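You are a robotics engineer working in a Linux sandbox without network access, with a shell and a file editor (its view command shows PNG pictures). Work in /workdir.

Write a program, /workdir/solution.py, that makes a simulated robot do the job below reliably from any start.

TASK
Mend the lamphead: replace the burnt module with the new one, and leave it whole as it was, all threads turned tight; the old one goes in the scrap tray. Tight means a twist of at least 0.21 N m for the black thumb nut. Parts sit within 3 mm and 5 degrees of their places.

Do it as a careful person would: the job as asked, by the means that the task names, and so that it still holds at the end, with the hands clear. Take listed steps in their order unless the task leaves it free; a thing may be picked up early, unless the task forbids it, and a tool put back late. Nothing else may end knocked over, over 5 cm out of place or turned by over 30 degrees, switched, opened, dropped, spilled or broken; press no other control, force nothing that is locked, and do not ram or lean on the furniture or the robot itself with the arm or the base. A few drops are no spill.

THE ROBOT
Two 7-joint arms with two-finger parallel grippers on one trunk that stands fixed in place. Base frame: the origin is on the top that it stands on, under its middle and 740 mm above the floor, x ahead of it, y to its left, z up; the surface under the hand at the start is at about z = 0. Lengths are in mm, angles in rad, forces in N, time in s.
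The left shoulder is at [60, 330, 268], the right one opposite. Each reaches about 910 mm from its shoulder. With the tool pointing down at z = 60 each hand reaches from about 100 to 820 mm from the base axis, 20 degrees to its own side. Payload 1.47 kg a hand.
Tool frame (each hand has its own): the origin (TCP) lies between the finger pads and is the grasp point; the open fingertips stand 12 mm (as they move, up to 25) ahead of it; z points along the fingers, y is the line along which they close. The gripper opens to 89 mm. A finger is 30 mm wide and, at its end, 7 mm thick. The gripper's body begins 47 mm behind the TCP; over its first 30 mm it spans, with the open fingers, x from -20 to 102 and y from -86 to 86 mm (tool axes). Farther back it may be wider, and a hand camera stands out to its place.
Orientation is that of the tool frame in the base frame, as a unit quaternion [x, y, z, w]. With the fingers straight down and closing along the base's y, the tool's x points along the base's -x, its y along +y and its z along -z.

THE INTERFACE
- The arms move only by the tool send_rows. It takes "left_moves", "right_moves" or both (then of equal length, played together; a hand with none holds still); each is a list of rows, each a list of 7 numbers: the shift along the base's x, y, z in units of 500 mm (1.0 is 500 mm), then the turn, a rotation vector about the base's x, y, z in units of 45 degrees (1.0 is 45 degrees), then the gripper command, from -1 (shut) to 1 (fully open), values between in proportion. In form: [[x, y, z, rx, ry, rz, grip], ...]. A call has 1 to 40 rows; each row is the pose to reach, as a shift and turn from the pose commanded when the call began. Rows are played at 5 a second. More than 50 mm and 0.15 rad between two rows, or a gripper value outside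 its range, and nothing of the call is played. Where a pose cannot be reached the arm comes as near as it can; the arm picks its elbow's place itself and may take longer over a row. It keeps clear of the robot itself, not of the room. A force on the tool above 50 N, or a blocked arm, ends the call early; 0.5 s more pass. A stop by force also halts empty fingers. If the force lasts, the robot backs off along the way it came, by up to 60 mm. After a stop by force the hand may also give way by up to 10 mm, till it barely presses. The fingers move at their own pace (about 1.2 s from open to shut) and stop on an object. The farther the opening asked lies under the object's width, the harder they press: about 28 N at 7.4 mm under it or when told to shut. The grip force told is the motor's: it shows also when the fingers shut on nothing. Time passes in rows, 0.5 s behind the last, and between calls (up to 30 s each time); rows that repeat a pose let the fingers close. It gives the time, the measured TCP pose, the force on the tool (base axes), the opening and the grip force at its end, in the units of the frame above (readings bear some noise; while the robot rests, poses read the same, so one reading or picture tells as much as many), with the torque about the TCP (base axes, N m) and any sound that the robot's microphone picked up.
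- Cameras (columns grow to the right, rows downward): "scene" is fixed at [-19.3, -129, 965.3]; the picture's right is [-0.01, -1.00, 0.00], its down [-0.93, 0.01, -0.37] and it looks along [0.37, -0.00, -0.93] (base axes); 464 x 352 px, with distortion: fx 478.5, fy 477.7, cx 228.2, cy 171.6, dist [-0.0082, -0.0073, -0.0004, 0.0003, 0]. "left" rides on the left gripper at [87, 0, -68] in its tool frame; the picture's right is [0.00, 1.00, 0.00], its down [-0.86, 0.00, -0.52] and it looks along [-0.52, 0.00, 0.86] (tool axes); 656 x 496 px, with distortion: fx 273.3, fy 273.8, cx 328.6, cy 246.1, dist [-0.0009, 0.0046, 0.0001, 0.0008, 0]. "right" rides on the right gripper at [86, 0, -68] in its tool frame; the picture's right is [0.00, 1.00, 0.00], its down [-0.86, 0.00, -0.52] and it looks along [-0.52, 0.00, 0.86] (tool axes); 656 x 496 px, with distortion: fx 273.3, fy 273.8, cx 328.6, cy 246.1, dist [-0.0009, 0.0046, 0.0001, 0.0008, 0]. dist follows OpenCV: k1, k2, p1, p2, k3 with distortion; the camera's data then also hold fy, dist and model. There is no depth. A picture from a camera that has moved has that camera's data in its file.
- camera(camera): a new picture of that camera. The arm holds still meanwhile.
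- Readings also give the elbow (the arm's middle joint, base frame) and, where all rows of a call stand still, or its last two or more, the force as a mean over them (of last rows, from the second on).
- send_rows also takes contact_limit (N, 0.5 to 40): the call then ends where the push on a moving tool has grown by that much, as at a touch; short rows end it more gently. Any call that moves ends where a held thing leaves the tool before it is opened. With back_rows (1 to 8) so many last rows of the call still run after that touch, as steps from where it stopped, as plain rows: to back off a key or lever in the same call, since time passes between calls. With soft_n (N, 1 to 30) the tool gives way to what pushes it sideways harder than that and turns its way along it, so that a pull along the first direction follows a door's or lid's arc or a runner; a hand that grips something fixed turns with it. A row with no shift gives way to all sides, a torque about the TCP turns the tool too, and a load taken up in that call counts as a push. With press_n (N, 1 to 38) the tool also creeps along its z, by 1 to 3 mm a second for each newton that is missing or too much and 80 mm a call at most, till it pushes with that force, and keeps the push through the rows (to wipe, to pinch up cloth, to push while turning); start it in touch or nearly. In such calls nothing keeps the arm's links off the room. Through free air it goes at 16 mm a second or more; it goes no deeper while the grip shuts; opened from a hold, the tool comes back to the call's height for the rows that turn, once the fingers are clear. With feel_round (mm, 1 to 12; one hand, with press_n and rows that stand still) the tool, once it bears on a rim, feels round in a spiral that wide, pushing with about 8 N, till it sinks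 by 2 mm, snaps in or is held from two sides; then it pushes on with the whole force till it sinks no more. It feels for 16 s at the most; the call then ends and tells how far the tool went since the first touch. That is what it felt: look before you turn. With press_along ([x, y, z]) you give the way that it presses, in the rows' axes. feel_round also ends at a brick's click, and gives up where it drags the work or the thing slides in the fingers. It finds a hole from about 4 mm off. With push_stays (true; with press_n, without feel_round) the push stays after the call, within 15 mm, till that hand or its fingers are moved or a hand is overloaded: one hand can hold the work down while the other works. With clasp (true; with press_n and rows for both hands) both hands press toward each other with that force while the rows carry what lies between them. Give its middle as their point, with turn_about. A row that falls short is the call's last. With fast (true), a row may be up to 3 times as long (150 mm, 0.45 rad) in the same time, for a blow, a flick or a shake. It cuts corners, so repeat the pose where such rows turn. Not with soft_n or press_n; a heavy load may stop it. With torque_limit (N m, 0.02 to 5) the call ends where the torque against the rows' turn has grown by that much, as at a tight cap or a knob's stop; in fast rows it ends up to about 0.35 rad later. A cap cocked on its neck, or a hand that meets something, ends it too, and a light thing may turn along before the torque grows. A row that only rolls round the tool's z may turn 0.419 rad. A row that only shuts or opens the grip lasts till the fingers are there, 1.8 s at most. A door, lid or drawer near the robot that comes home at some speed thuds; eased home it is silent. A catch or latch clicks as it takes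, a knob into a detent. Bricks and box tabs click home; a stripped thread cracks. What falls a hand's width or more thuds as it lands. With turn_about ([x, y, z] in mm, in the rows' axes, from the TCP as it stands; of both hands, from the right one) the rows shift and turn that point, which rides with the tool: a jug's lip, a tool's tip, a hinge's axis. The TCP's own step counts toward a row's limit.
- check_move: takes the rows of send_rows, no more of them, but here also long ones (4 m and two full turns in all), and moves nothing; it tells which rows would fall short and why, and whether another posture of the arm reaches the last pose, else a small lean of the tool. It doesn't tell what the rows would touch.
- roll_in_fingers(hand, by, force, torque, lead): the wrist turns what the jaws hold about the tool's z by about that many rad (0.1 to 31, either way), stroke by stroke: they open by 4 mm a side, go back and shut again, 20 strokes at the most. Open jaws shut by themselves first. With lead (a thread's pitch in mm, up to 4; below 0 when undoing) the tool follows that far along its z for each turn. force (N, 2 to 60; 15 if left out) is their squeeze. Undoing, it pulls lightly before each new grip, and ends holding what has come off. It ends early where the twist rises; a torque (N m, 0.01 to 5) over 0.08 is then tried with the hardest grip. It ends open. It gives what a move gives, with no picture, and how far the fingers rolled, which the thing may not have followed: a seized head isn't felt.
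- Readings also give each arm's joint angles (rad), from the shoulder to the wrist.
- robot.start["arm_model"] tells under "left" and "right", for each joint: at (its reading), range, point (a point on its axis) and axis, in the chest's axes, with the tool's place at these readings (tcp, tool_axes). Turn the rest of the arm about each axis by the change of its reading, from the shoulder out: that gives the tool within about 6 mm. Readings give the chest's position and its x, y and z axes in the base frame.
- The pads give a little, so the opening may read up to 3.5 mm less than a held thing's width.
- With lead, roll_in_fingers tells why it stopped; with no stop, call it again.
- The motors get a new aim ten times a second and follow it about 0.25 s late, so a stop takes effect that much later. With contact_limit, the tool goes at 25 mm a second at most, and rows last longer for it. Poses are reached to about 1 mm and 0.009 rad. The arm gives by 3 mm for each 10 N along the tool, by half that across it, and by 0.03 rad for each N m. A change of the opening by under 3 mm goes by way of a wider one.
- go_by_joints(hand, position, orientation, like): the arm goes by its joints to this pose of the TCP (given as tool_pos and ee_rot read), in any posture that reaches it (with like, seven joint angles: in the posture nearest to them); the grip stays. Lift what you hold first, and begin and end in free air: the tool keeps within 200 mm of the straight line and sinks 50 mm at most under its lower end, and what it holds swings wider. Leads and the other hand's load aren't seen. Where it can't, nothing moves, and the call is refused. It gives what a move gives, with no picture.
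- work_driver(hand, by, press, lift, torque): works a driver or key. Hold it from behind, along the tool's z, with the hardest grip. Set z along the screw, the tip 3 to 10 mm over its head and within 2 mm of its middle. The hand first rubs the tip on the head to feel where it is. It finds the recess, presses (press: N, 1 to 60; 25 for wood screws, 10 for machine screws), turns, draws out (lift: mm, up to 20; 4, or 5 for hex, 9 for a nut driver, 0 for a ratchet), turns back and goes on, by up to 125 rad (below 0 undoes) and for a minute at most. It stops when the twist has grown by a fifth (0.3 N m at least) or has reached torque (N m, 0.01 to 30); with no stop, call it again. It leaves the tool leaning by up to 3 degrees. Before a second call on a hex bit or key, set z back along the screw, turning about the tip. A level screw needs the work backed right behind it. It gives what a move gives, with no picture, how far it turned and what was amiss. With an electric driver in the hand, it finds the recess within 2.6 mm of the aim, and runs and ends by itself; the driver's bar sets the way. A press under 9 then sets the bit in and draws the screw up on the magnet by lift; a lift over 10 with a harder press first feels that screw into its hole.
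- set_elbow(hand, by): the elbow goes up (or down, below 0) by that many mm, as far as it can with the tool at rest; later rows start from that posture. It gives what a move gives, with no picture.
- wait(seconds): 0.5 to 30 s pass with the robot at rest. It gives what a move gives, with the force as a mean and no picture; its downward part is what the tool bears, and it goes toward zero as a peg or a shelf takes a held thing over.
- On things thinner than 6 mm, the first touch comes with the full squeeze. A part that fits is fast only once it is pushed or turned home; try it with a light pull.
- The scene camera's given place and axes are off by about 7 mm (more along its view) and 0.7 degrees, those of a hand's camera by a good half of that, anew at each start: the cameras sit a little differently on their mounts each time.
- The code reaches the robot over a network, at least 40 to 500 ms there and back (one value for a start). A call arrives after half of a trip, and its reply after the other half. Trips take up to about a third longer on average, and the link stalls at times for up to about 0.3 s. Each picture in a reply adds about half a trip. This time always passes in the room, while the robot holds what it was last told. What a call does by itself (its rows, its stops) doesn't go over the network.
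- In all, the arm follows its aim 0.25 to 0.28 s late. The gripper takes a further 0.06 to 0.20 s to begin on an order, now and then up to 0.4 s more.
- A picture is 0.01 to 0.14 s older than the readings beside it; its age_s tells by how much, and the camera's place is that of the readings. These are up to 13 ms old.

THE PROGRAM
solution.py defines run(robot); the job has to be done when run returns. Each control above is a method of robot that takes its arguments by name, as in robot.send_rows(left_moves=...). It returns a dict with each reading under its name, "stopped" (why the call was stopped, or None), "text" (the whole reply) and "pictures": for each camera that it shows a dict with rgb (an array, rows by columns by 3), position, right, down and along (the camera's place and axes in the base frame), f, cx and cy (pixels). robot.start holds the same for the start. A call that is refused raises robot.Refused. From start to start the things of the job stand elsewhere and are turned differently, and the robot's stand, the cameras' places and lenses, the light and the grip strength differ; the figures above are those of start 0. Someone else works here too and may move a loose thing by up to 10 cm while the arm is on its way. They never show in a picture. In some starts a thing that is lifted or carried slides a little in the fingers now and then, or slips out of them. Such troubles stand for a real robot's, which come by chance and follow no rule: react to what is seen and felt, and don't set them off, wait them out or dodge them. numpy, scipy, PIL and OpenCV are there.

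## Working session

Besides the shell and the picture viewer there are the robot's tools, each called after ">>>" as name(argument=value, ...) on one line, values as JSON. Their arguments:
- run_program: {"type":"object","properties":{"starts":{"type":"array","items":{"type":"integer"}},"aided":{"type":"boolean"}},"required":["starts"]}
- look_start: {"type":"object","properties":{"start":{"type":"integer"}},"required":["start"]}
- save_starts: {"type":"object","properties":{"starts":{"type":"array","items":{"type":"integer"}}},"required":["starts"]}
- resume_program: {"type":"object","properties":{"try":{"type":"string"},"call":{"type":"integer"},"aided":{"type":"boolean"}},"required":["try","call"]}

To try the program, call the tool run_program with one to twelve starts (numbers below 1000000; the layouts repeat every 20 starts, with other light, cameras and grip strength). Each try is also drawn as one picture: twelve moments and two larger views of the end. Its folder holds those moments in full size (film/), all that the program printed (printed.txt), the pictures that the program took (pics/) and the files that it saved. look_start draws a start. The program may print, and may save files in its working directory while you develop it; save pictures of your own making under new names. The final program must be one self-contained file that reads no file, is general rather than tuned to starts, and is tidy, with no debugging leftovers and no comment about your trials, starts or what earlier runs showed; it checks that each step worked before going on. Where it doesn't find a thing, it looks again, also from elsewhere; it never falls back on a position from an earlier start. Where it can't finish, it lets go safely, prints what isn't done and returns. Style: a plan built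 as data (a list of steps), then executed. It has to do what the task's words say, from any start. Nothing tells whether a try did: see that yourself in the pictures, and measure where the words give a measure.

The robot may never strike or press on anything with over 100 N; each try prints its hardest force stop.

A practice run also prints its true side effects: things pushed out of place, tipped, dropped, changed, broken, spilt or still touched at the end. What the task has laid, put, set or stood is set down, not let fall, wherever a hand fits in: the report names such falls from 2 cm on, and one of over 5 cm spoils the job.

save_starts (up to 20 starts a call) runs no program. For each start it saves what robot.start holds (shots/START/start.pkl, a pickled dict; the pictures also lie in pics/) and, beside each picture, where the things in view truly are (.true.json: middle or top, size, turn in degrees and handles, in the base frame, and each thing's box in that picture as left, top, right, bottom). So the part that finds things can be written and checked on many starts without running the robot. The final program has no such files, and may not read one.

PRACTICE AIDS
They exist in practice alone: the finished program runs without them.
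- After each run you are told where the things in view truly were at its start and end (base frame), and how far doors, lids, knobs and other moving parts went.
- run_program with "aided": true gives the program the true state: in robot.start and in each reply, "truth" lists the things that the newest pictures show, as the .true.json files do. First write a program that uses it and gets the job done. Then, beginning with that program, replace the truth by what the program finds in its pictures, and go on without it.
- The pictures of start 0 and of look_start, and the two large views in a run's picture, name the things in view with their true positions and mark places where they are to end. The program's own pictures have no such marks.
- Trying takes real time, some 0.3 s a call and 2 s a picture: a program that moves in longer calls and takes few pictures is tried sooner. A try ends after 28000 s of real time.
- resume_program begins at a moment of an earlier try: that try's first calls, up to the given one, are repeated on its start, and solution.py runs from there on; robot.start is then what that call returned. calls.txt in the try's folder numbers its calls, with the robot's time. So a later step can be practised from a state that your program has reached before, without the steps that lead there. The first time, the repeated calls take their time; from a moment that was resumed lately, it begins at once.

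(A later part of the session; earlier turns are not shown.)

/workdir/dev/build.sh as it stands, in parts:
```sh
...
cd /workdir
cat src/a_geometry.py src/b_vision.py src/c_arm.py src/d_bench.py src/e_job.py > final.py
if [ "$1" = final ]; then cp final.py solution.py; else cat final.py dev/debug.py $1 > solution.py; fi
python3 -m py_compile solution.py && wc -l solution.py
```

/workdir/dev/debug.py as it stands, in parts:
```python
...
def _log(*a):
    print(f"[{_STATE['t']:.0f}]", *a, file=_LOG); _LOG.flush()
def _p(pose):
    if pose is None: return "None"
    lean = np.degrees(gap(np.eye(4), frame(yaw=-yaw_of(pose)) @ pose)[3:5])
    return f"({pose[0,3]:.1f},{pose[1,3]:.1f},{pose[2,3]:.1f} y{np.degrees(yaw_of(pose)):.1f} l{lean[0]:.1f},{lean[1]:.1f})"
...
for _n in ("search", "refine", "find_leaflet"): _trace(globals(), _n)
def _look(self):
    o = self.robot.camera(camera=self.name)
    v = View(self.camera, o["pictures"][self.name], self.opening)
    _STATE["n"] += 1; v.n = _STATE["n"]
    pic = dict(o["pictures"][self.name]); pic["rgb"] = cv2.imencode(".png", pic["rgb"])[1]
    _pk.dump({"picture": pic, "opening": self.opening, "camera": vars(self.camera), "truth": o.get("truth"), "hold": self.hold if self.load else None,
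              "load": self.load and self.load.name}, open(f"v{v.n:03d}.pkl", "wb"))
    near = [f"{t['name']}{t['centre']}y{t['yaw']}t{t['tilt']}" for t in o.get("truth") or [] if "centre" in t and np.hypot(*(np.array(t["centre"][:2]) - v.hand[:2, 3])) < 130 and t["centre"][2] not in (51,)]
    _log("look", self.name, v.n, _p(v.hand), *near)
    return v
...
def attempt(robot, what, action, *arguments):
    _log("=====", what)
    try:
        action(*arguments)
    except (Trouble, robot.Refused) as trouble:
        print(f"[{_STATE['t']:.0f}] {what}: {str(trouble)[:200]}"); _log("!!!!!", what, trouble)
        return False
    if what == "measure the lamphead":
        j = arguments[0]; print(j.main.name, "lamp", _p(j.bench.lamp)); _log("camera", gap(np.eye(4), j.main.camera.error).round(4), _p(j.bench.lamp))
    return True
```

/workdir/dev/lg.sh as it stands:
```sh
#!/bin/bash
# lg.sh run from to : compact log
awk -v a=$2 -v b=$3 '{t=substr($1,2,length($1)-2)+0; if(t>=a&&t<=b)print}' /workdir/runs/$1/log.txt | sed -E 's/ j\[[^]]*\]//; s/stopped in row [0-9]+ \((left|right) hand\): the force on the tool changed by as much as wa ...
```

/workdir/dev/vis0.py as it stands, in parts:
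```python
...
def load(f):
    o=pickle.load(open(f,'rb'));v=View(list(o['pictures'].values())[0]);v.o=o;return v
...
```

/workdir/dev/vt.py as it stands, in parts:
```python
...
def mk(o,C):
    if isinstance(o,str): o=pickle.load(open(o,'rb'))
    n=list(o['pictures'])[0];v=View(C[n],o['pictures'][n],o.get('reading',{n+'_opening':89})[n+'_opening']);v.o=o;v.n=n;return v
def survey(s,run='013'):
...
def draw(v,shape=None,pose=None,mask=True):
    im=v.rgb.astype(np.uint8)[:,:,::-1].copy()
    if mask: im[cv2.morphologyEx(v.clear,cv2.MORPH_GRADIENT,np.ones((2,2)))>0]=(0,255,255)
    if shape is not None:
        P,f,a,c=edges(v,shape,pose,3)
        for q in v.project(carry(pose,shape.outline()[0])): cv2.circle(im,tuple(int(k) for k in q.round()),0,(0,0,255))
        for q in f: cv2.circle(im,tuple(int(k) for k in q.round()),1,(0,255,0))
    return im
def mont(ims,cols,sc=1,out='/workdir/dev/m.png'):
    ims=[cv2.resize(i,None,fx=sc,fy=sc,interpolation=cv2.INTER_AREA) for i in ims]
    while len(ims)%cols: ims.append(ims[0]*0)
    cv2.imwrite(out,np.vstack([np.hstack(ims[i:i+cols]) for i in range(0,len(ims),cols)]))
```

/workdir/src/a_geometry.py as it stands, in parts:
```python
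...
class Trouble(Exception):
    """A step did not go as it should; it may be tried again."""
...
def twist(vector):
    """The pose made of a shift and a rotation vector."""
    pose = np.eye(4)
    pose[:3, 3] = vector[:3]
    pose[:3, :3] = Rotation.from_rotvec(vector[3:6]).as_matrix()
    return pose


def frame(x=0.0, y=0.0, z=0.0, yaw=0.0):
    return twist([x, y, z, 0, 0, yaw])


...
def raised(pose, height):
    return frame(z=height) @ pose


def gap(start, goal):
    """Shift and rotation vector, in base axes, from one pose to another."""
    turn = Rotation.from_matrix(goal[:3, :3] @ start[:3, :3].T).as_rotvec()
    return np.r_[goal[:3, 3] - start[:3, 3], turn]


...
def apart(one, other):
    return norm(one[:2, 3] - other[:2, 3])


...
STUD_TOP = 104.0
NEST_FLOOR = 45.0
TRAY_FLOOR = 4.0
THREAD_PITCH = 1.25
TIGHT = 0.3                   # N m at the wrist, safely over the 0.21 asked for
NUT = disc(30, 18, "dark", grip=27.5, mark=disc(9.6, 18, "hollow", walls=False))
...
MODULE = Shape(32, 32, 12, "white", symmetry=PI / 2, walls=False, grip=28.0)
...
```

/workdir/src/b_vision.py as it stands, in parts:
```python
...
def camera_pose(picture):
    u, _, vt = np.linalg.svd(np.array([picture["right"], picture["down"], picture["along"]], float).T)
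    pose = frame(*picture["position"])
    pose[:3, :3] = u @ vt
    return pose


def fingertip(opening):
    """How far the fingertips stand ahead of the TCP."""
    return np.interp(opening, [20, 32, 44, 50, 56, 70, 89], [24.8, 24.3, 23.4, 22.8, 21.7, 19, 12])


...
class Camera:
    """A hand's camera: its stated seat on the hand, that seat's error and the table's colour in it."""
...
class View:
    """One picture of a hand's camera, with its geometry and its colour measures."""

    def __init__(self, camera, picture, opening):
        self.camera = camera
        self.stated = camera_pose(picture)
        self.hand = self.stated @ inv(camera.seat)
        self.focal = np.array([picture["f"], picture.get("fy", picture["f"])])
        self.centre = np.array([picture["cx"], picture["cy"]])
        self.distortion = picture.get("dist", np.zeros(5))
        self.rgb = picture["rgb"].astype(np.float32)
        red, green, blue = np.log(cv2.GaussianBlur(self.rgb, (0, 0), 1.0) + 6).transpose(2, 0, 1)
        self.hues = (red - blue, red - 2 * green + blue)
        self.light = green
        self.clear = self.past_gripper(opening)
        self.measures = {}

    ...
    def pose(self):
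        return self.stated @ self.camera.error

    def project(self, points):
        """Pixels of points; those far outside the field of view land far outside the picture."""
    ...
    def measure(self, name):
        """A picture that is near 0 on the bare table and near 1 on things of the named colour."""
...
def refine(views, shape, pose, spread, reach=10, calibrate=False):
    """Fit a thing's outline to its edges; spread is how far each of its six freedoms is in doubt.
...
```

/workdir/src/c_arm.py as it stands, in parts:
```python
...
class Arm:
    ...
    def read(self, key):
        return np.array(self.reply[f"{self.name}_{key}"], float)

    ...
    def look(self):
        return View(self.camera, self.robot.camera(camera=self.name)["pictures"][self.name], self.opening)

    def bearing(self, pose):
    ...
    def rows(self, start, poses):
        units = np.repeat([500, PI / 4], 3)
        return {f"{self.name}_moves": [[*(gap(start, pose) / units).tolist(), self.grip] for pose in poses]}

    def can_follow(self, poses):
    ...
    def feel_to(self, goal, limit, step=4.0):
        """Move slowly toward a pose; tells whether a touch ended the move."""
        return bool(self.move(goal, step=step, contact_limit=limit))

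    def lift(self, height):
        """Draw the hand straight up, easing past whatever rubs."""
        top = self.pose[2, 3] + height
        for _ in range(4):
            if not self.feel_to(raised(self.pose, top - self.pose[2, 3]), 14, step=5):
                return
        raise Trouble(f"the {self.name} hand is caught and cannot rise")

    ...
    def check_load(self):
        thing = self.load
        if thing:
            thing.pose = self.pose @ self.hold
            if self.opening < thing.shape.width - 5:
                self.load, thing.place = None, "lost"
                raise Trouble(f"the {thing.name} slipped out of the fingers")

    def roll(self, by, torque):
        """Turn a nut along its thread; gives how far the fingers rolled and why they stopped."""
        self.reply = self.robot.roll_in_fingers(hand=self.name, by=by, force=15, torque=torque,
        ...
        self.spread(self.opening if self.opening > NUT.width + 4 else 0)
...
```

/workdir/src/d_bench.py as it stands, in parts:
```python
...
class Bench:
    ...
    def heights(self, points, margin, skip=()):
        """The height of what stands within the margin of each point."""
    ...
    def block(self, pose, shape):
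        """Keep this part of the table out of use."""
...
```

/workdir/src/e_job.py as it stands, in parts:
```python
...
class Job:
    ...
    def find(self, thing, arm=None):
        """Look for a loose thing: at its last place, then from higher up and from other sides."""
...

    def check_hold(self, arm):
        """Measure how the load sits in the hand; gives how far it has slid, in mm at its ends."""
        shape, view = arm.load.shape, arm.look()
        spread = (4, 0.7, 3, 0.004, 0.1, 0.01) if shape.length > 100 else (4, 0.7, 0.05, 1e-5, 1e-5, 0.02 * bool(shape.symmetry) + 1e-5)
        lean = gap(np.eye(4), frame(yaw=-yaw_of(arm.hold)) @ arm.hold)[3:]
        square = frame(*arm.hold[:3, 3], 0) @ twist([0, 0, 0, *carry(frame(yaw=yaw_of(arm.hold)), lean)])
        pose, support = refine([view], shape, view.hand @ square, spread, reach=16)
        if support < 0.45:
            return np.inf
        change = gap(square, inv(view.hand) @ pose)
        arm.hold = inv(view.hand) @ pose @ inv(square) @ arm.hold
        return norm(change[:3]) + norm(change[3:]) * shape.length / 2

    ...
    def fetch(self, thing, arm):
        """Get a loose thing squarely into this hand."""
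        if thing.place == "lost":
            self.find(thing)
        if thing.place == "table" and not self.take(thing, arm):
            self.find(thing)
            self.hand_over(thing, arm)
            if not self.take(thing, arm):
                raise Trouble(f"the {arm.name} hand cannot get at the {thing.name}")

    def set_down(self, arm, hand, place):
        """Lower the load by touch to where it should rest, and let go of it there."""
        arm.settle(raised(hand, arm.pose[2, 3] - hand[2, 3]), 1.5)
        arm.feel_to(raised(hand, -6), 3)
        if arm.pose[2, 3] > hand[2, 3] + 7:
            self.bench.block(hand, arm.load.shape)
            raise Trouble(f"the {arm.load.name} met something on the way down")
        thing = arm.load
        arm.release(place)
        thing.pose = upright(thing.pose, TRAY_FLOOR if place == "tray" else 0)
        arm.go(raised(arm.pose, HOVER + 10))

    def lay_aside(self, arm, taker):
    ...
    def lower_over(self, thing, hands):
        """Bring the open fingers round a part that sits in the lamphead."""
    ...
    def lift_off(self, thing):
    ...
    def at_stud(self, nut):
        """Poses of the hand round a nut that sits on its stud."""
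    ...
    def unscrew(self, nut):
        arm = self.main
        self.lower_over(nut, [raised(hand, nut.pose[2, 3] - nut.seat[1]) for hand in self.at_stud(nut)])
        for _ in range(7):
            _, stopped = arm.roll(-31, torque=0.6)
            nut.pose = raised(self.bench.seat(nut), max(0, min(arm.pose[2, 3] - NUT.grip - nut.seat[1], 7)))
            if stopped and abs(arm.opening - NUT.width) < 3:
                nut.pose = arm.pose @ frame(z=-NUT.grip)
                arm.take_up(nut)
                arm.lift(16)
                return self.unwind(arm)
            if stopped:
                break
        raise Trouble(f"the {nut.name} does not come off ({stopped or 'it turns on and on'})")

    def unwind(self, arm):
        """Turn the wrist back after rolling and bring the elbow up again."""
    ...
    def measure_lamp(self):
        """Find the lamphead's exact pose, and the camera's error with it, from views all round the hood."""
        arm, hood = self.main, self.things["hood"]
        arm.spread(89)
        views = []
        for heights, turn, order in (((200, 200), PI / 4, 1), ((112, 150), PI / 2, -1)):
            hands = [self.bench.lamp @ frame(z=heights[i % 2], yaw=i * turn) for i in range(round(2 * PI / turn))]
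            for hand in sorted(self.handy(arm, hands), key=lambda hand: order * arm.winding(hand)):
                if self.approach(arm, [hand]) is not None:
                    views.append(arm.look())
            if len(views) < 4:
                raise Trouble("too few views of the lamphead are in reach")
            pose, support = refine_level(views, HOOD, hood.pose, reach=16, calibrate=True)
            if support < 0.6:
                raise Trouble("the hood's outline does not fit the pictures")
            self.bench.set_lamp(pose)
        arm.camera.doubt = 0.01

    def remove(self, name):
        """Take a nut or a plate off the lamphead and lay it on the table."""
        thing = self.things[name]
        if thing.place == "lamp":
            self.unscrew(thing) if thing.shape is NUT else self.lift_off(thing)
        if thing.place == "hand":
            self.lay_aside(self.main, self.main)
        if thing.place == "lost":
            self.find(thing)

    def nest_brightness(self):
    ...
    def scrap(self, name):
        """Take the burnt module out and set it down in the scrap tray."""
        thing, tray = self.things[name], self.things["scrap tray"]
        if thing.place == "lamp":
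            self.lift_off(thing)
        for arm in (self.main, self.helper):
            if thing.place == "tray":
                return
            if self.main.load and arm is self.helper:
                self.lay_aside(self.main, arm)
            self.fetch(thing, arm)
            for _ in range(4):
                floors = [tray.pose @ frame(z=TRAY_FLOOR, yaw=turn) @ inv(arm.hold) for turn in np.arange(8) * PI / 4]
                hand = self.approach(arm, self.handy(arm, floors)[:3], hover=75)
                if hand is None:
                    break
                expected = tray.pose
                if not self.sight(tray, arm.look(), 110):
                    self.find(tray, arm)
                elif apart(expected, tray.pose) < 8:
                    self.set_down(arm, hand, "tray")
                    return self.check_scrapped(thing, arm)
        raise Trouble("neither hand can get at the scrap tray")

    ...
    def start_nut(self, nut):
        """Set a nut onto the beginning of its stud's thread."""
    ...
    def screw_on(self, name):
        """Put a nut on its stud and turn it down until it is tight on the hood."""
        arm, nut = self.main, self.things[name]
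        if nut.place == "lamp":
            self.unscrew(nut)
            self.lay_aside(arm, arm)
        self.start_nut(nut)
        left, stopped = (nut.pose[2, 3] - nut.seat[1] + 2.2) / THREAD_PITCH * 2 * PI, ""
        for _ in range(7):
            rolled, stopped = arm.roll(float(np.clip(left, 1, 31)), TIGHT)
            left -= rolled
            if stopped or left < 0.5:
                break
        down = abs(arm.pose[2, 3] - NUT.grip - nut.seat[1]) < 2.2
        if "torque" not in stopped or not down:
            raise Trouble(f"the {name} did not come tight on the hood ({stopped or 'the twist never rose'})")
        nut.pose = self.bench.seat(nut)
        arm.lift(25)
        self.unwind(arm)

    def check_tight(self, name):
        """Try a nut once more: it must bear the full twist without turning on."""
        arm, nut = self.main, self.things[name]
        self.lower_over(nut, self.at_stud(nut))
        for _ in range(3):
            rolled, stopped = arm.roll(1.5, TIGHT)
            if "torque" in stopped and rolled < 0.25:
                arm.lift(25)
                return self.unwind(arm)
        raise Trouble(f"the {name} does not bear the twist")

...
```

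```bash
cd /workdir && dev/lg.sh 014_start9 1000 1482 230 | grep -v "no way" | grep -v "^\[[0-9]*\] \(search\|sight\)" | sed 's/reflector block.*lamp hood/hood/' | cut -c1-200 | tail -62
```

```text
[1032] move (181.6,-18.7,27.5 y-120.2) -> None  @(181.7,-19.2,28.2 y-120.0 l-0,-0.3) op52.4 F[0, -0.5, 0.2]
[1034] set_fingers 0 -> None  @(181.7,-19.1,28.4 y-120.0 l-0,-0.3) op28.9 F[-0.4, 0.2, 0.4]
[1034] look 61 (181.9,-18.9,28.2 y-120.0 l0.1,-0.1) nut[181, -20, 9]y-75.0t0 nut[280, 19, 9]y136.0t0
[1034] refine [view61] dark (182.1,-18.5,-0.2 y-120.0 l0.1,0.1) . -> [(181.4,-19.5,-0.2 y-120.0 l0.1,0.1) 1.00] 
[1034] check_hold . -> 1.21  hold(0.7,-0.1,-28.4 y-0.2 l0,0.3)
[1036] move (181.7,-19.1,40.4 y-120.0 l-0,-0.3) -> None  @(180.7,-18.1,40.2 y-120.0 l-0,-0.3) op28.9 F[0.7, 0.4, 0.3]
[1045] move (301.4,-119.9,148.4 y-139.0 l-0,-0.3) -> None  @(302.8,-120.9,148.0 y-139.3 l-0.1,-0.2) op28.9 F[0.9, 0.5, 0.3]
[1045] look 62 (303,-121,147.6 y-139.3) hood[300, -199, 85]y-90.0t0 nut[302, -121, 128]y-94.0t0
[1045] refine [view62] dark (302.3,-121.4,119.2 y-139.3 l-0,0.2) . -> [(302.6,-121.2,119.2 y-139.3 l-0,0.2) 1.00] 
[1045] check_hold . -> 0.32  hold(0.4,-0.1,-28.4 y-0.2 l0,0.3)
[1048] move (301.8,-119.7,135.4 y-139.0 l-0,-0.3) -> None  @(300.7,-119.4,135.7 y-138.8 l0.4,-0.0) op28.9 F[0.4, 0, -1.3]
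[1049] move (301.6,-119.6,135.5 y-138.9 l0.1,-0.2) -> None  @(301.8,-119.5,135.9 y-138.9 l-0.1,-0.3) op28.9 F[-0.4, -0.3, -0.6]
[1051] move (301.8,-119.7,122.4 y-139.0 l-0,-0.3) -> TOUCH  @(302.4,-119.1,131.6 y-138.9 l-0.1,-0.3) op28.9 F[-0.6, 0.2, 0.7]
[1053] move (302.4,-119.1,135.4 y-138.9 l-0.1,-0.3) -> None  @(301.9,-119.5,136.0 y-138.9 l-0.1,-0.3) op28.9 F[0.8, -0.2, -0.9]
[1054] move (301.1,-120.3,135.4 y-139.0 l-0,-0.3) -> None  @(301.6,-120.5,135.9 y-138.9 l-0.1,-0.3) op28.9 F[0.2, 0.7, 0.5]
[1055] move (301.2,-120.3,135.5 y-138.9 l-0,-0.3) -> None  @(301.7,-120.5,134.6 y-138.9 l-0.1,-0.3) op28.9 F[-0.1, -0.7, -0.5]
[1057] move (301.2,-120.3,135.2 y-138.9 l-0,-0.3) -> None  @(300.5,-120.3,135.7 y-139.4 l0.3,0.0) op28.9 F[0.6, -0.2, -0.9]
[1058] move (300.9,-120.3,135.5 y-139.1 l0.1,-0.2) -> None  @(301.2,-119.8,135.2 y-138.9 l-0.1,-0.3) op28.9 F[0.2, 0.1, 0.3]
[1060] move (301.1,-120.1,135.3 y-138.9 l-0,-0.3) -> None  @(300.7,-120.6,135.2 y-138.9 l-0.1,-0.3) op28.9 F[0.2, -0.1, -1.2]
[1061] move (300.9,-120.4,135.3 y-138.9 l-0.1,-0.3) -> None  @(300.8,-120.6,136.3 y-138.9 l-0.1,-0.3) op28.9 F[-0.5, 0.9, 0.1]
[1064] move (301.1,-120.3,122.4 y-139.0 l-0,-0.3) -> TOUCH  @(300.4,-119.5,125.8 y-138.8 l0.2,-0.2) op28.9 F[-0.9, 0.1, 1.2]
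[1130] roll 31.00 0.30 -> [19.20 ]  @(300.9,-119.8,122.8 y20.4 l0.2,0.2) op43.9 F[-0.5, 0.1, -0.3]
[1193] roll 29.04 0.30 -> [15.71 ]  @(299.9,-120.3,120.1 y20.4 l0.2,0.2) op44.6 F[0.9, -0.2, -0.5]
[1219] roll 13.33 0.30 -> [2.34 the twist at the wrist rose to the torque asked for]  @(300,-120.4,119.7 y74.8 l0.3,0.0) op44.6 F[0.7, -0.1, 0.5]
[1219] !!!!! screw the first nut on the first nut did not come tight on the hood (the twist at the wrist rose to the torque asked for)
[1219] ===== free the hands
[1221] move (300,-120.4,144.7 y74.8 l0.3,0.0) -> None  @(300.1,-120.7,144.7 y74.8 l0.3,0.0) op44.6 F[0.4, 0.3, -0.4]
[1221] ===== screw the first nut on
[1228] move (301.3,-119.9,154.6 y-139.0) -> None  @(300.8,-119.6,154.5 y-139.3 l0.2,0.2) op45.7 F[0.5, 0.7, 0.4]
[1229] move (301.3,-119.9,144.9 y-139.0) -> None  @(300.3,-119.2,144.5 y-138.8 l-0.3,-0.1) op45.7 F[-0.2, 0.2, -0.1]
[1231] move (301.1,-119.8,144.8 y-138.9 l-0.1,-0.0) -> None  @(301.2,-119.6,144.7 y-138.9 l0.1,0.2) op45.7 F[0.4, 0, 0.6]
[1233] move (301.3,-119.9,124.9 y-139.0) -> None  @(302.5,-121.5,125.5 y-138.8 l-0.3,-0.1) op45.7 F[-0.1, -0.5, -0.3]
[1300] roll -31 -> [16.06 ]  @(299.7,-119.6,128.9 y61.8 l-1.1,-0.0) op44.5 F[0.3, 0.2, -0.3]
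[1374] roll -31 -> [15.71 ]  @(299.9,-120.1,133.1 y62.5 l-0.4,-0.3) op44.2 F[0, -0.3, -0.3]
[1420] roll -31 -> [9.43 it has come off its thread and is still held]  @(299.5,-120.1,140.0 y62.4 l-0.3,-0.6) op28.7 F[-0.5, -0.7, -0.2]
[1422] move (299.5,-120.1,156.0 y62.4 l-0.3,-0.6) -> None  @(300.3,-120.1,155.9 y62.4 l-0.3,-0.6) op28.7 F[0.5, -0.4, -0.2]
[1425] raise_elbow -> None  @(300.2,-120.2,155.7 y62.4 l-0.3,-0.6) op28.7 F[1, -0.3, -1.2]
[1440] move (180,40,63.5 y-90.0) -> None  @(178.6,40.2,63.9 y-89.8 l-0,-0.2) op28.7 F[-0.4, 0.1, -0.3]
[1443] move (180,40,21.5 y-90.0) -> TOUCH  @(180.3,40.3,37.1 y-89.8 l0.2,-0.0) op28.7 F[-0.3, -1, 1.2]
[1443] !!!!! screw the first nut on the first nut met something on the way down
[1443] ===== free the hands
[1446] move (180.3,40.3,62.1 y-89.8 l0.2,-0.0) -> None  @(180,39.6,62.8 y-89.8 l0.1,0.1) op28.7 F[0.1, -0.3, -0.5]
[1454] move (360,-440,63.5 y150.0) -> None  @(359,-439.7,64.0 y149.6 l-0.2,-0.1) op28.7 F[0.3, 0, -0.6]
[1457] move (360,-440,21.5 y150.0) -> TOUCH  @(360.6,-440.2,36.9 y150.1 l0.2,0.2) op28.7 F[0.2, -1.3, 0.8]
[1457] !!!!! free the hands the first nut met something on the way down
[1457] ===== free the hands
[1459] move (360.6,-440.2,61.9 y150.1 l0.2,0.2) -> None  @(360.7,-440.4,61.0 y150.1 l0.2,0.2) op28.7 F[0.6, -0.3, -0.8]
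[1465] move (400,-60,78.1 y-150.0) -> None  @(400.6,-59.5,76.9 y-150.3 l-0.3,-0.1) op28.7 F[0, 0.6, 0.2]
[1468] move (400,-60,21.5 y-150.0) -> TOUCH  @(399.7,-59.6,36.7 y-149.9 l0.1,0.2) op28.7 F[-0.3, -0.3, 0.6]
[1468] !!!!! free the hands the first nut met something on the way down
[1468] ===== free the hands
[1471] move (399.7,-59.6,61.7 y-149.9 l0.1,0.2) -> None  @(399.2,-59.3,60.7 y-149.9 l0.1,0.2) op28.7 F[0, 0.1, -1]
[1475] move (200,-40,63.5 y-120.0) -> None  @(200.7,-39,63.7 y-120.1 l0.1,-0.2) op28.7 F[-0.7, 0.2, 0.2]
[1478] move (200,-40,21.5 y-120.0) -> TOUCH  @(199.7,-40.8,36.8 y-119.7 l0,0.3) op28.7 F[-0.7, 0.3, 0.9]
[1478] !!!!! free the hands the first nut met something on the way down
[1478] ===== screw the first nut on
[1481] move (301.3,-119.9,147.5 y-139.0) -> None  @(302.6,-119.8,148.3 y-138.9 l-0.1,-0.2) op28.7 F[0, -0.4, -0.8]
[1481] look 63 (302.9,-119.7,148.2 y-138.9 l-0.1,-0.1) hood[300, -199, 85]y-90.0t0 nut[302, -120, 121]y-124.0t1
[1481] refine [view63] dark (302.8,-119.7,120.7 y-138.9 l-0.1,-0.1) . -> [(303.6,-119.1,120.7 y-138.9 l-0.1,-0.1) 0.28] 
[1481] check_hold . -> inf  hold(0,0,-27.5 y-0.0)
[1481] !!!!! screw the first nut on the first nut has slid in the fingers
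[1481] ===== free the hands
```

```bash
cd /workdir && cat >> dev/vt.py <<'EOF'
def lv(run,n):
    d=pickle.load(open(f'/workdir/runs/{run}/v{n:03d}.pkl','rb'))
    p=dict(d['picture']);p['rgb']=cv2.imdecode(p['rgb'],1)
    v=View(Camera(**d['camera']),p,d['opening']);v.d=d;v.n=n;return v
def crop(im,v,point,half=90,sc=3):
    c=v.project(np.array(point,float)).round().astype(int)
    im=cv2.copyMakeBorder(im,half,half,half,half,cv2.BORDER_CONSTANT)
    return cv2.resize(im[c[1]:c[1]+2*half,c[0]:c[0]+2*half],None,fx=sc,fy=sc,interpolation=cv2.INTER_CUBIC)
def grey(v,name): return cv2.cvtColor((np.clip(v.measure(name)*0.7+0.2,0,1)*255).astype(np.uint8),cv2.COLOR_GRAY2BGR)
EOF
cat > dev/t5.py <<'EOF'
exec(open('/workdir/dev/vt.py').read())
ims=[];ims2=[]
for run,n in (('014_start9',36),('014_start9',37),('014_start9',41),('014_start0',35)):
    v=lv(run,n);h=v.d['hold'].copy();h[1,3]=0;p=v.hand@h
    ims.append(crop(draw(v,MODULE,p),v,p[:3,3]+(0,0,6),65,3));ims2.append(crop(grey(v,'white'),v,p[:3,3]+(0,0,6),65,3))
mont(ims+ims2,4)
EOF
python3 dev/t5.py
```

```text
(no output)
```

View /workdir/dev/m.png

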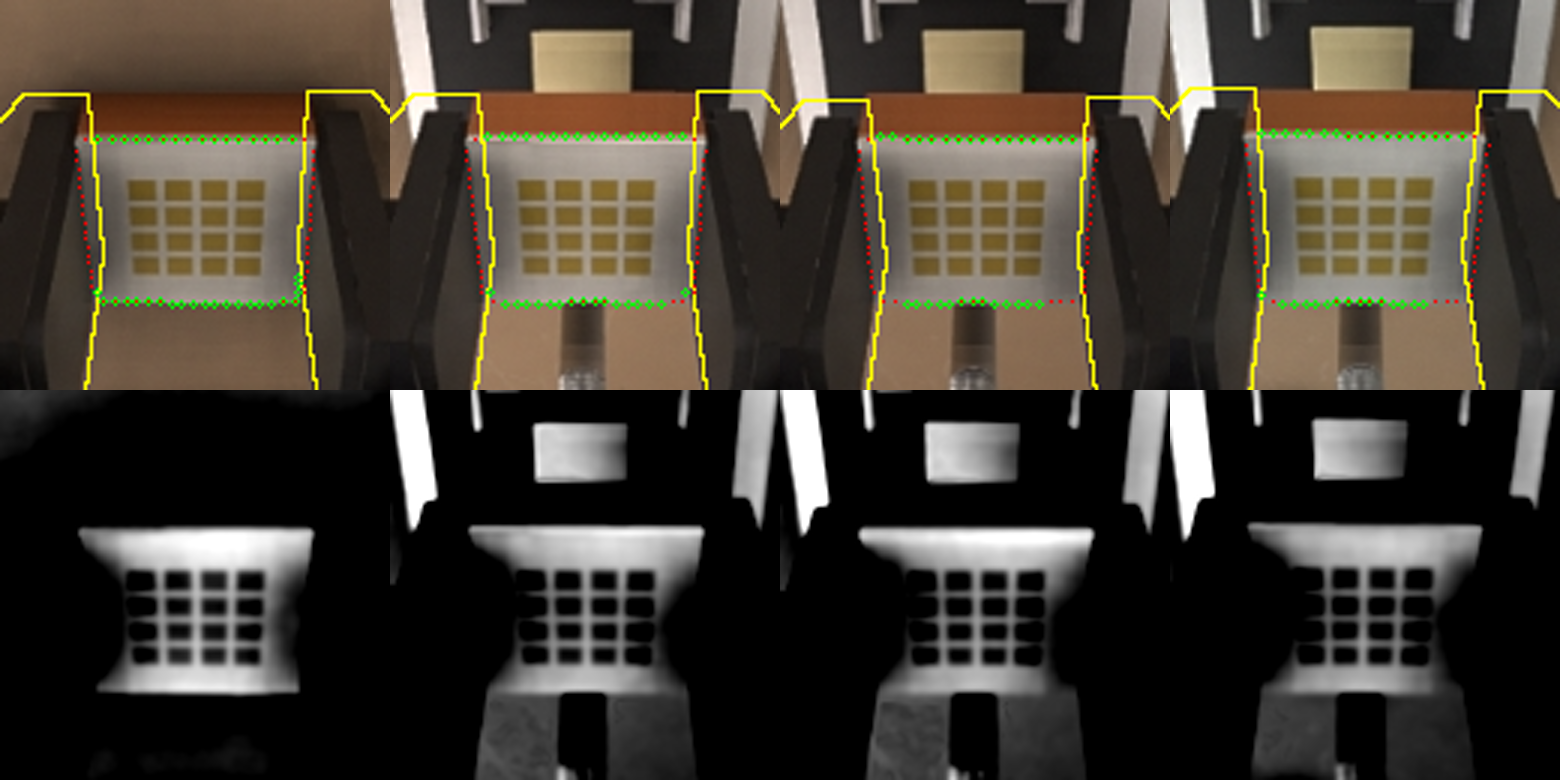

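```bash
cd /workdir && python3 - <<'EOF'
import pickle
d=pickle.load(open('runs/014_start9/v036.pkl','rb'))
print({k:v for k,v in d['picture'].items() if k!='rgb'})
print([t for t in d['truth'] if 'module' in t['name']][:1])
s=pickle.load(open('shots/9/start.pkl','rb'))
print(s['right_tool_pos'],s['right_ee_rot'],{k:v for k,v in s['pictures']['right'].items() if k!='rgb'})
EOF
cat runs/014_start2/printed.txt | tail -8 | cut -c1-300; grep -h "F\[" runs/014_start2/log.txt | tail -1 | cut -c1-200; sed -n 135,149p runs/014_start2/calls.txt
```

```text
{'position': array([399.9, -93.5,  95.8]), 'right': array([ 1.    ,  0.0046, -0.0054]), 'down': array([ 0.0067, -0.8546,  0.5192]), 'along': array([-0.0022, -0.5192, -0.8547]), 'f': 273.3, 'cx': 328.6, 'cy': 246.1, 'fy': 273.8, 'dist': array([-0.0009,  0.0046,  0.0001,  0.0008,  0.    ]), 'model': 'radial', 'age_s': 0.132}
[{'name': 'module', 'centre': [300.0, -156.0, 51.0], 'size': [32.0, 32.0, 12.0], 'yaw': -90.0, 'tilt': 0, 'foot_top_z': [45.0, 57.0]}]
[462.2, -477.6, 338.6] [-0.001, 1.0, 0.0, 0.0] {'position': array([ 375.6, -477.8,  406.7]), 'right': array([-1.3e-03,  1.0e+00, -6.0e-04]), 'down': array([0.8551, 0.0014, 0.5185]), 'along': array([ 5.185e-01,  1.000e-04, -8.551e-01]), 'f': 273.3, 'cx': 328.6, 'cy': 246.1, 'fy': 273.8, 'dist': array([-0.0009,  0.0046,  0.0001,  0.0008,  0.    ]), 'model': 'radial', 'age_s': 0.127}
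left lamp (250.3,100.8,0.0 y-88.9 l0.0,0.0)
[529] take the hood off: the hood slipped out of the fingers
[556] take the hood off: the hood is nowhere to be seen
[583] take the hood off: the hood is nowhere to be seen
[610] take the hood off: the hood is nowhere to be seen
[637] take the hood off: the hood is nowhere to be seen
[664] take the hood off: the hood is nowhere to be seen
Not done: take the hood off; take the lens plate off; take the reflector off; tell which module is burnt; put the burnt module in the scrap tray; set the new module in; put the reflector back; put the lens plate back; put the hood back; screw the first nut on; screw the second nut on; check that the
[675] move left (330.0,600.0,380.0 y-90.0 l0.0,0.0) -> None  @(328.7,600.4,378.7 y-90.4 l0.0,-0.2) op40.2 F[0.0, 0.3, -0.1] j[0.0, -0.4, -0.6, 1.9, -0.2, 1.6, 1.0]
135 546.2 s check_move
136 546.4 s check_move
137 548.1 s send_rows
138 548.2 s camera
139 549.6 s check_move
140 549.8 s check_move
141 550.0 s check_move
142 550.2 s check_move
143 551.9 s send_rows
144 552.0 s camera
145 553.8 s check_move
146 554.0 s check_move
147 554.2 s check_move
148 554.4 s check_move
149 555.9 s send_rows
```

```bash
cd /workdir && cat > dev/t6.py <<'EOF'
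exec(open('/workdir/dev/vt.py').read())
ims=[]
for run,n in (('014_start2',22),('014_start2',23),('014_start0',28),('014_start0',51),('014_start9',63),('014_start0',42)):
    v=lv(run,n);ims.append(v.rgb.astype(np.uint8)[:,:,::-1])
mont(ims,3,0.8)
EOF
python3 dev/t6.py
```

```text
(no output)
```

View /workdir/dev/m.png

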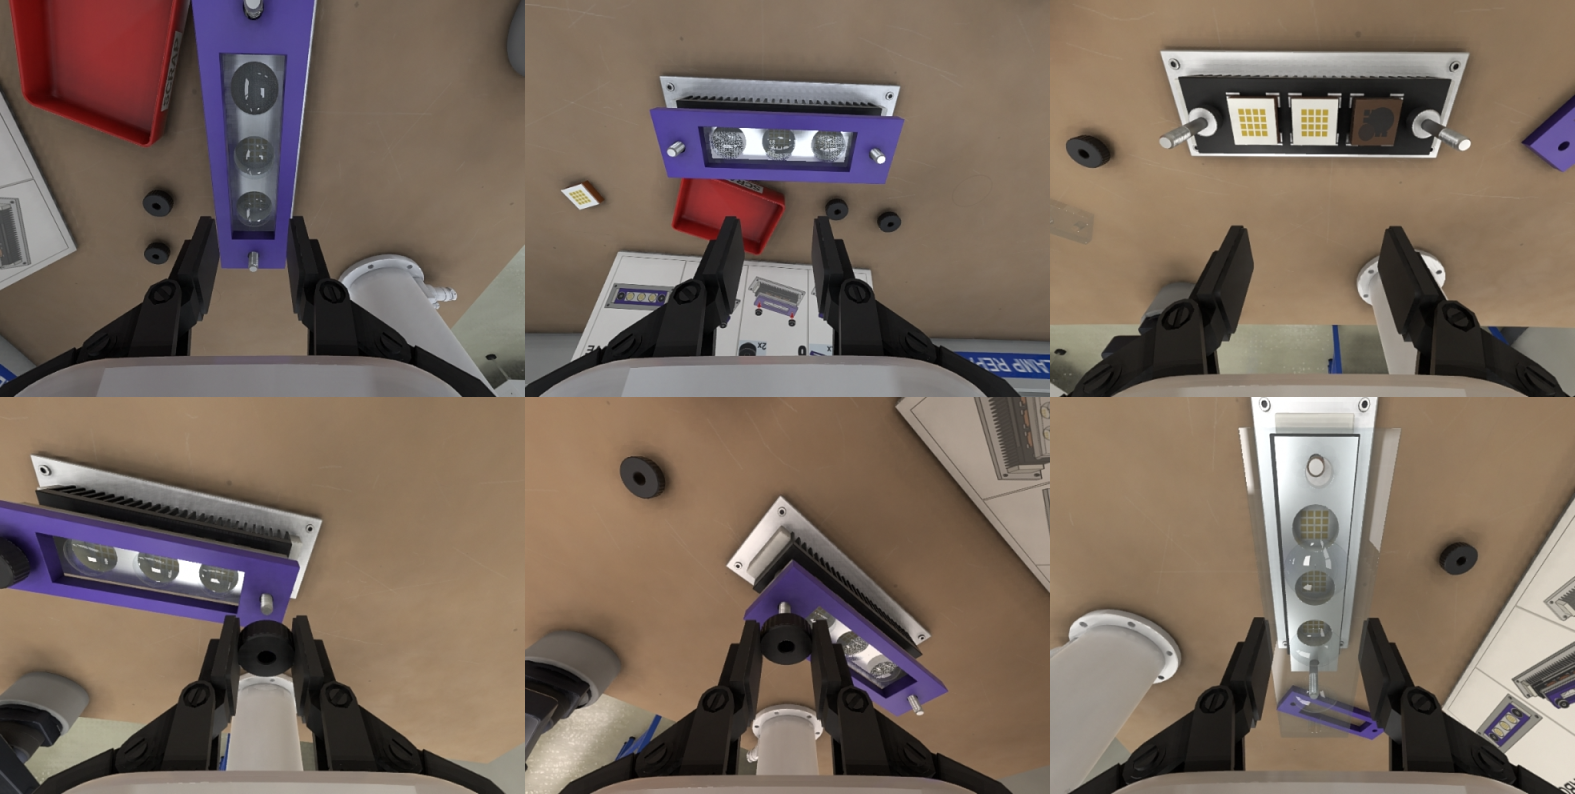

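```bash
cd /workdir && python3 - <<'EOF'
import re
def sub(path,a,b,count=1):
    s=open(path).read(); assert a in s,(path,a); open(path,'w').write(s.replace(a,b,count))
V,A,B,J='src/b_vision.py','src/c_arm.py','src/d_bench.py','src/e_job.py'
sub(V,'''    def __init__(self, camera, picture, opening):
        self.camera = camera
        self.stated = camera_pose(picture)
        self.hand = self.stated @ inv(camera.seat)
''','''    def __init__(self, camera, picture, hand, opening):
        self.camera, self.hand = camera, hand
''')
sub(V,"return self.stated @ self.camera.error","return self.hand @ self.camera.seat @ self.camera.error")
sub(A,'''        return View(self.camera, self.robot.camera(camera=self.name)["pictures"][self.name], self.opening)
''','''        self.reply = self.robot.camera(camera=self.name)
        self.check_load()
        return View(self.camera, self.reply["pictures"][self.name], self.pose, self.opening)
''')
sub(A,'''        units = np.repeat([500, PI / 4], 3)
        return {f"{self.name}_moves": [[*(gap(start, pose) / units).tolist(), self.grip] for pose in poses]}
''','''        rows, turn = [], np.zeros(3)
        for pose in poses:
            shift, short = np.split(gap(start, pose), 2)
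            long = short * (1 - 2 * PI / (norm(short) + 1e-9))
            turn = long if norm(long - turn) < norm(short - turn) and norm(turn) > 1 else short
            rows.append([*(shift / 500).tolist(), *(turn / (PI / 4)).tolist(), self.grip])
        return {f"{self.name}_moves": rows}
''')
sub(J,'''        for heights, turn, order in (((200, 200), PI / 4, 1), ((112, 150), PI / 2, -1)):
            hands = [self.bench.lamp @ frame(z=heights[i % 2], yaw=i * turn) for i in range(round(2 * PI / turn))]
''','''        wide = [frame(60 * (-1) ** (i // 2), 0, 200, i * PI / 4) for i in range(8)]
        close = [frame(0, 0, 150 if i % 2 else 112, i * PI / 2) for i in range(4)]
        for stands, order in ((wide, 1), (close, -1)):
            hands = [self.bench.lamp @ stand for stand in stands]
''')
sub(J,'''        spread = (4, 0.7, 3, 0.004, 0.1, 0.01) if shape.length > 100 else (4, 0.7, 0.05, 1e-5, 1e-5, 0.02 * bool(shape.symmetry) + 1e-5)
''','''        spread = (4, 0.1, 3, 0.002, 0.1, 0.003) if shape.length > 100 else (4, 0.01, 0.05, 1e-5, 1e-5, 1e-5)
''')
sub(J,'''        if thing.place == "lost":
            self.find(thing)
        if thing.place == "table" and not''','''        if thing.place == "lost":
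            self.retrace(thing)
        if thing.place == "lamp":
            self.unscrew(thing) if thing.shape is NUT else self.lift_off(thing)
        if thing.place == "table" and not''')
sub(J,'''    def check_hold(self, arm):''','''    def retrace(self, thing):
        """Find a part that has slipped out of the fingers."""
        seat = self.bench.seat(thing)
        if apart(thing.pose, seat) < 4 and thing.pose[2, 3] < (STUD_TOP if thing.seat[1] > NEST_FLOOR else NEST_FLOOR + 6):
            thing.place, thing.pose = "lamp", seat
        else:
            self.find(thing)

    def check_hold(self, arm):''')
sub(J,'''        arm.feel_to(raised(hand, -6), 3)
        if arm.pose[2, 3] > hand[2, 3] + 7:
            self.bench.block(hand, arm.load.shape)
''','''        arm.feel_to(raised(hand, fingertip(arm.opening) - 6 - hand[2, 3]), 3)
        early = arm.pose[2, 3] - hand[2, 3]
        if early > 7:
            self.bench.block(hand, arm.load.shape)
            arm.hold = raised(arm.hold, -min(early, 8))
''')
sub(J,'''        self.lower_over(nut, [raised(hand, nut.pose[2, 3] - nut.seat[1]) for hand in self.at_stud(nut)])
        for _ in range(7):
            _, stopped = arm.roll(-31, torque=0.6)
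            nut.pose = raised(self.bench.seat(nut), max(0, min(arm.pose[2, 3] - NUT.grip - nut.seat[1], 7)))
            if stopped and abs(arm.opening - NUT.width) < 3:
                nut.pose = arm.pose @ frame(z=-NUT.grip)
''','''        self.lower_over(nut, self.at_stud(nut))
        for _ in range(7):
            _, stopped = arm.roll(-31, torque=0.6)
            if stopped and abs(arm.opening - NUT.width) < 3:
                nut.pose = arm.pose @ frame(z=NUT_FREE - arm.pose[2, 3])
''')
sub('src/a_geometry.py','''NEST_FLOOR = 45.0''','''NUT_FREE = 102.0              # a nut's underside when it has been drawn off the thread
NEST_FLOOR = 45.0''')
sub(J,'''        if thing.place == "lamp":
            self.unscrew(thing) if thing.shape is NUT else self.lift_off(thing)
        if thing.place == "hand":
            self.lay_aside(self.main, self.main)
        if thing.place == "lost":
            self.find(thing)
''','''        if thing.place == "lost":
            self.retrace(thing)
        if thing.place != "table":
            self.fetch(thing, self.main)
            self.lay_aside(self.main, self.main)
''')
sub(J,'''        if thing.place == "lamp":
            self.lift_off(thing)
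        for arm in (self.main, self.helper):
            if thing.place == "tray":
                return
''','''        for arm in (self.main, self.helper):
''')
sub(J,'''        if thing.place == "lamp":
            self.lift_off(thing)
            self.lay_aside(arm, arm)
        self.fetch(thing, arm)
''','''        self.remove(name)
        self.fetch(thing, arm)
''')
sub(J,'''        if nut.place == "lamp":
            self.unscrew(nut)
            self.lay_aside(arm, arm)
        self.start_nut(nut)
        left, stopped = (nut.pose[2, 3] - nut.seat[1] + 2.2) / THREAD_PITCH * 2 * PI, ""
        for _ in range(7):
            rolled, stopped = arm.roll(float(np.clip(left, 1, 31)), TIGHT)
            left -= rolled
            if stopped or left < 0.5:
                break
        down = abs(arm.pose[2, 3] - NUT.grip - nut.seat[1]) < 2.2
        if "torque" not in stopped or not down:
            raise Trouble(f"the {name} did not come tight on the hood ({stopped or 'the twist never rose'})")
        nut.pose = self.bench.seat(nut)
        arm.lift(25)
        self.unwind(arm)
''','''        self.remove(name)
        self.start_nut(nut)
        left, stopped = (STUD_TOP - 4 - nut.seat[1]) / THREAD_PITCH * 2 * PI, ""
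        for _ in range(7):
            rolled, stopped = arm.roll(float(np.clip(left, 1, 31)), TIGHT)
            left -= rolled
            if stopped or left < 0.5:
                break
        if "torque" not in stopped:
            raise Trouble(f"the {name} did not come tight ({stopped or 'the twist never rose'})")
        arm.lift(25)
        self.unwind(arm)
        seat = self.bench.seat(nut)
        nut.pose, support = refine([arm.look()], NUT, raised(seat, 1), (0.2, 0.2, 4, 1e-5, 1e-5, 1e-5), reach=12)
        if support < 0.4 or abs(nut.pose[2, 3] - seat[2, 3]) > 2:
            raise Trouble(f"the {name} has stopped short of the hood")
''')
# debug
D='dev/debug.py'
sub(D,'''    o = self.robot.camera(camera=self.name)
    v = View(self.camera, o["pictures"][self.name], self.opening)
''','''    v = _look0(self); o = self.reply
''')
sub(D,"def _look(self):","_look0 = Arm.look\ndef _look(self):")
sub(D,'''"opening": self.opening, "camera"''','''"hand": v.hand, "opening": self.opening, "camera"''')
sub(D,'''_log("!!!!!", what, trouble)
''','''_log("!!!!!", what, trouble)
        if "slipped" in str(trouble):
            j = arguments[0] if arguments else action.__self__
            for m in j.arms:
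                if m.pose[2, 3] < 300:
                    _log("   slip at", _p(m.pose), m.opening, m.reply["text"][:400].replace("\\n", " | "), [k for k in m.reply if "sound" in k and m.reply[k]])
                    for t in j.things.values():
                        if t.place == "lost": _log("   lost", t.name, _p(t.pose))
''')
sub(D,'''if "centre" in t and np.hypot(*(np.array(t["centre"][:2]) - v.hand[:2, 3])) < 130 and t["centre"][2] not in (51,)]''',
'''if "centre" in t and (t["tilt"] > 3 or np.hypot(*(np.array(t["centre"][:2]) - v.hand[:2, 3])) < 130 and not (t["centre"][2] in (51, 64, 77, 84, 85, 99) and abs(t["centre"][0] % 50 - 25) > 22 and v.hand[2, 3] > 0))]''')
sub('dev/vt.py',"v=View(Camera(**d['camera']),p,d['opening'])","c=Camera(**d['camera']);v=View(c,p,d['hand'] if 'hand' in d else camera_pose(p)@inv(c.seat),d['opening'])")
sub('dev/vt.py',"v=View(C[n],o['pictures'][n],o.get","v=View(C[n],o['pictures'][n],camera_pose(o['pictures'][n])@inv(C[n].seat),o.get")
EOF
dev/build.sh && python3 - <<'EOF'
exec(open('/workdir/final.py').read())
class R: pass
a=Arm.__new__(Arm);a.name='r';a.grip=1
ps=[frame(0,0,0,-i*0.13)@twist([0,0,0,0,0.2*i/34,0]) for i in range(35)]
r=np.array(a.rows(ps[0],ps)['r_moves']);print(np.abs(np.diff(r[:,3:6],axis=0)).max(0)*PI/4, r[-1])
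EOF
```

```text
1278 solution.py
[0.02498933 0.05851223 0.12999962] [ 0.          0.          0.          0.55935368 -0.41577139 -5.57487921
  1.        ]
```

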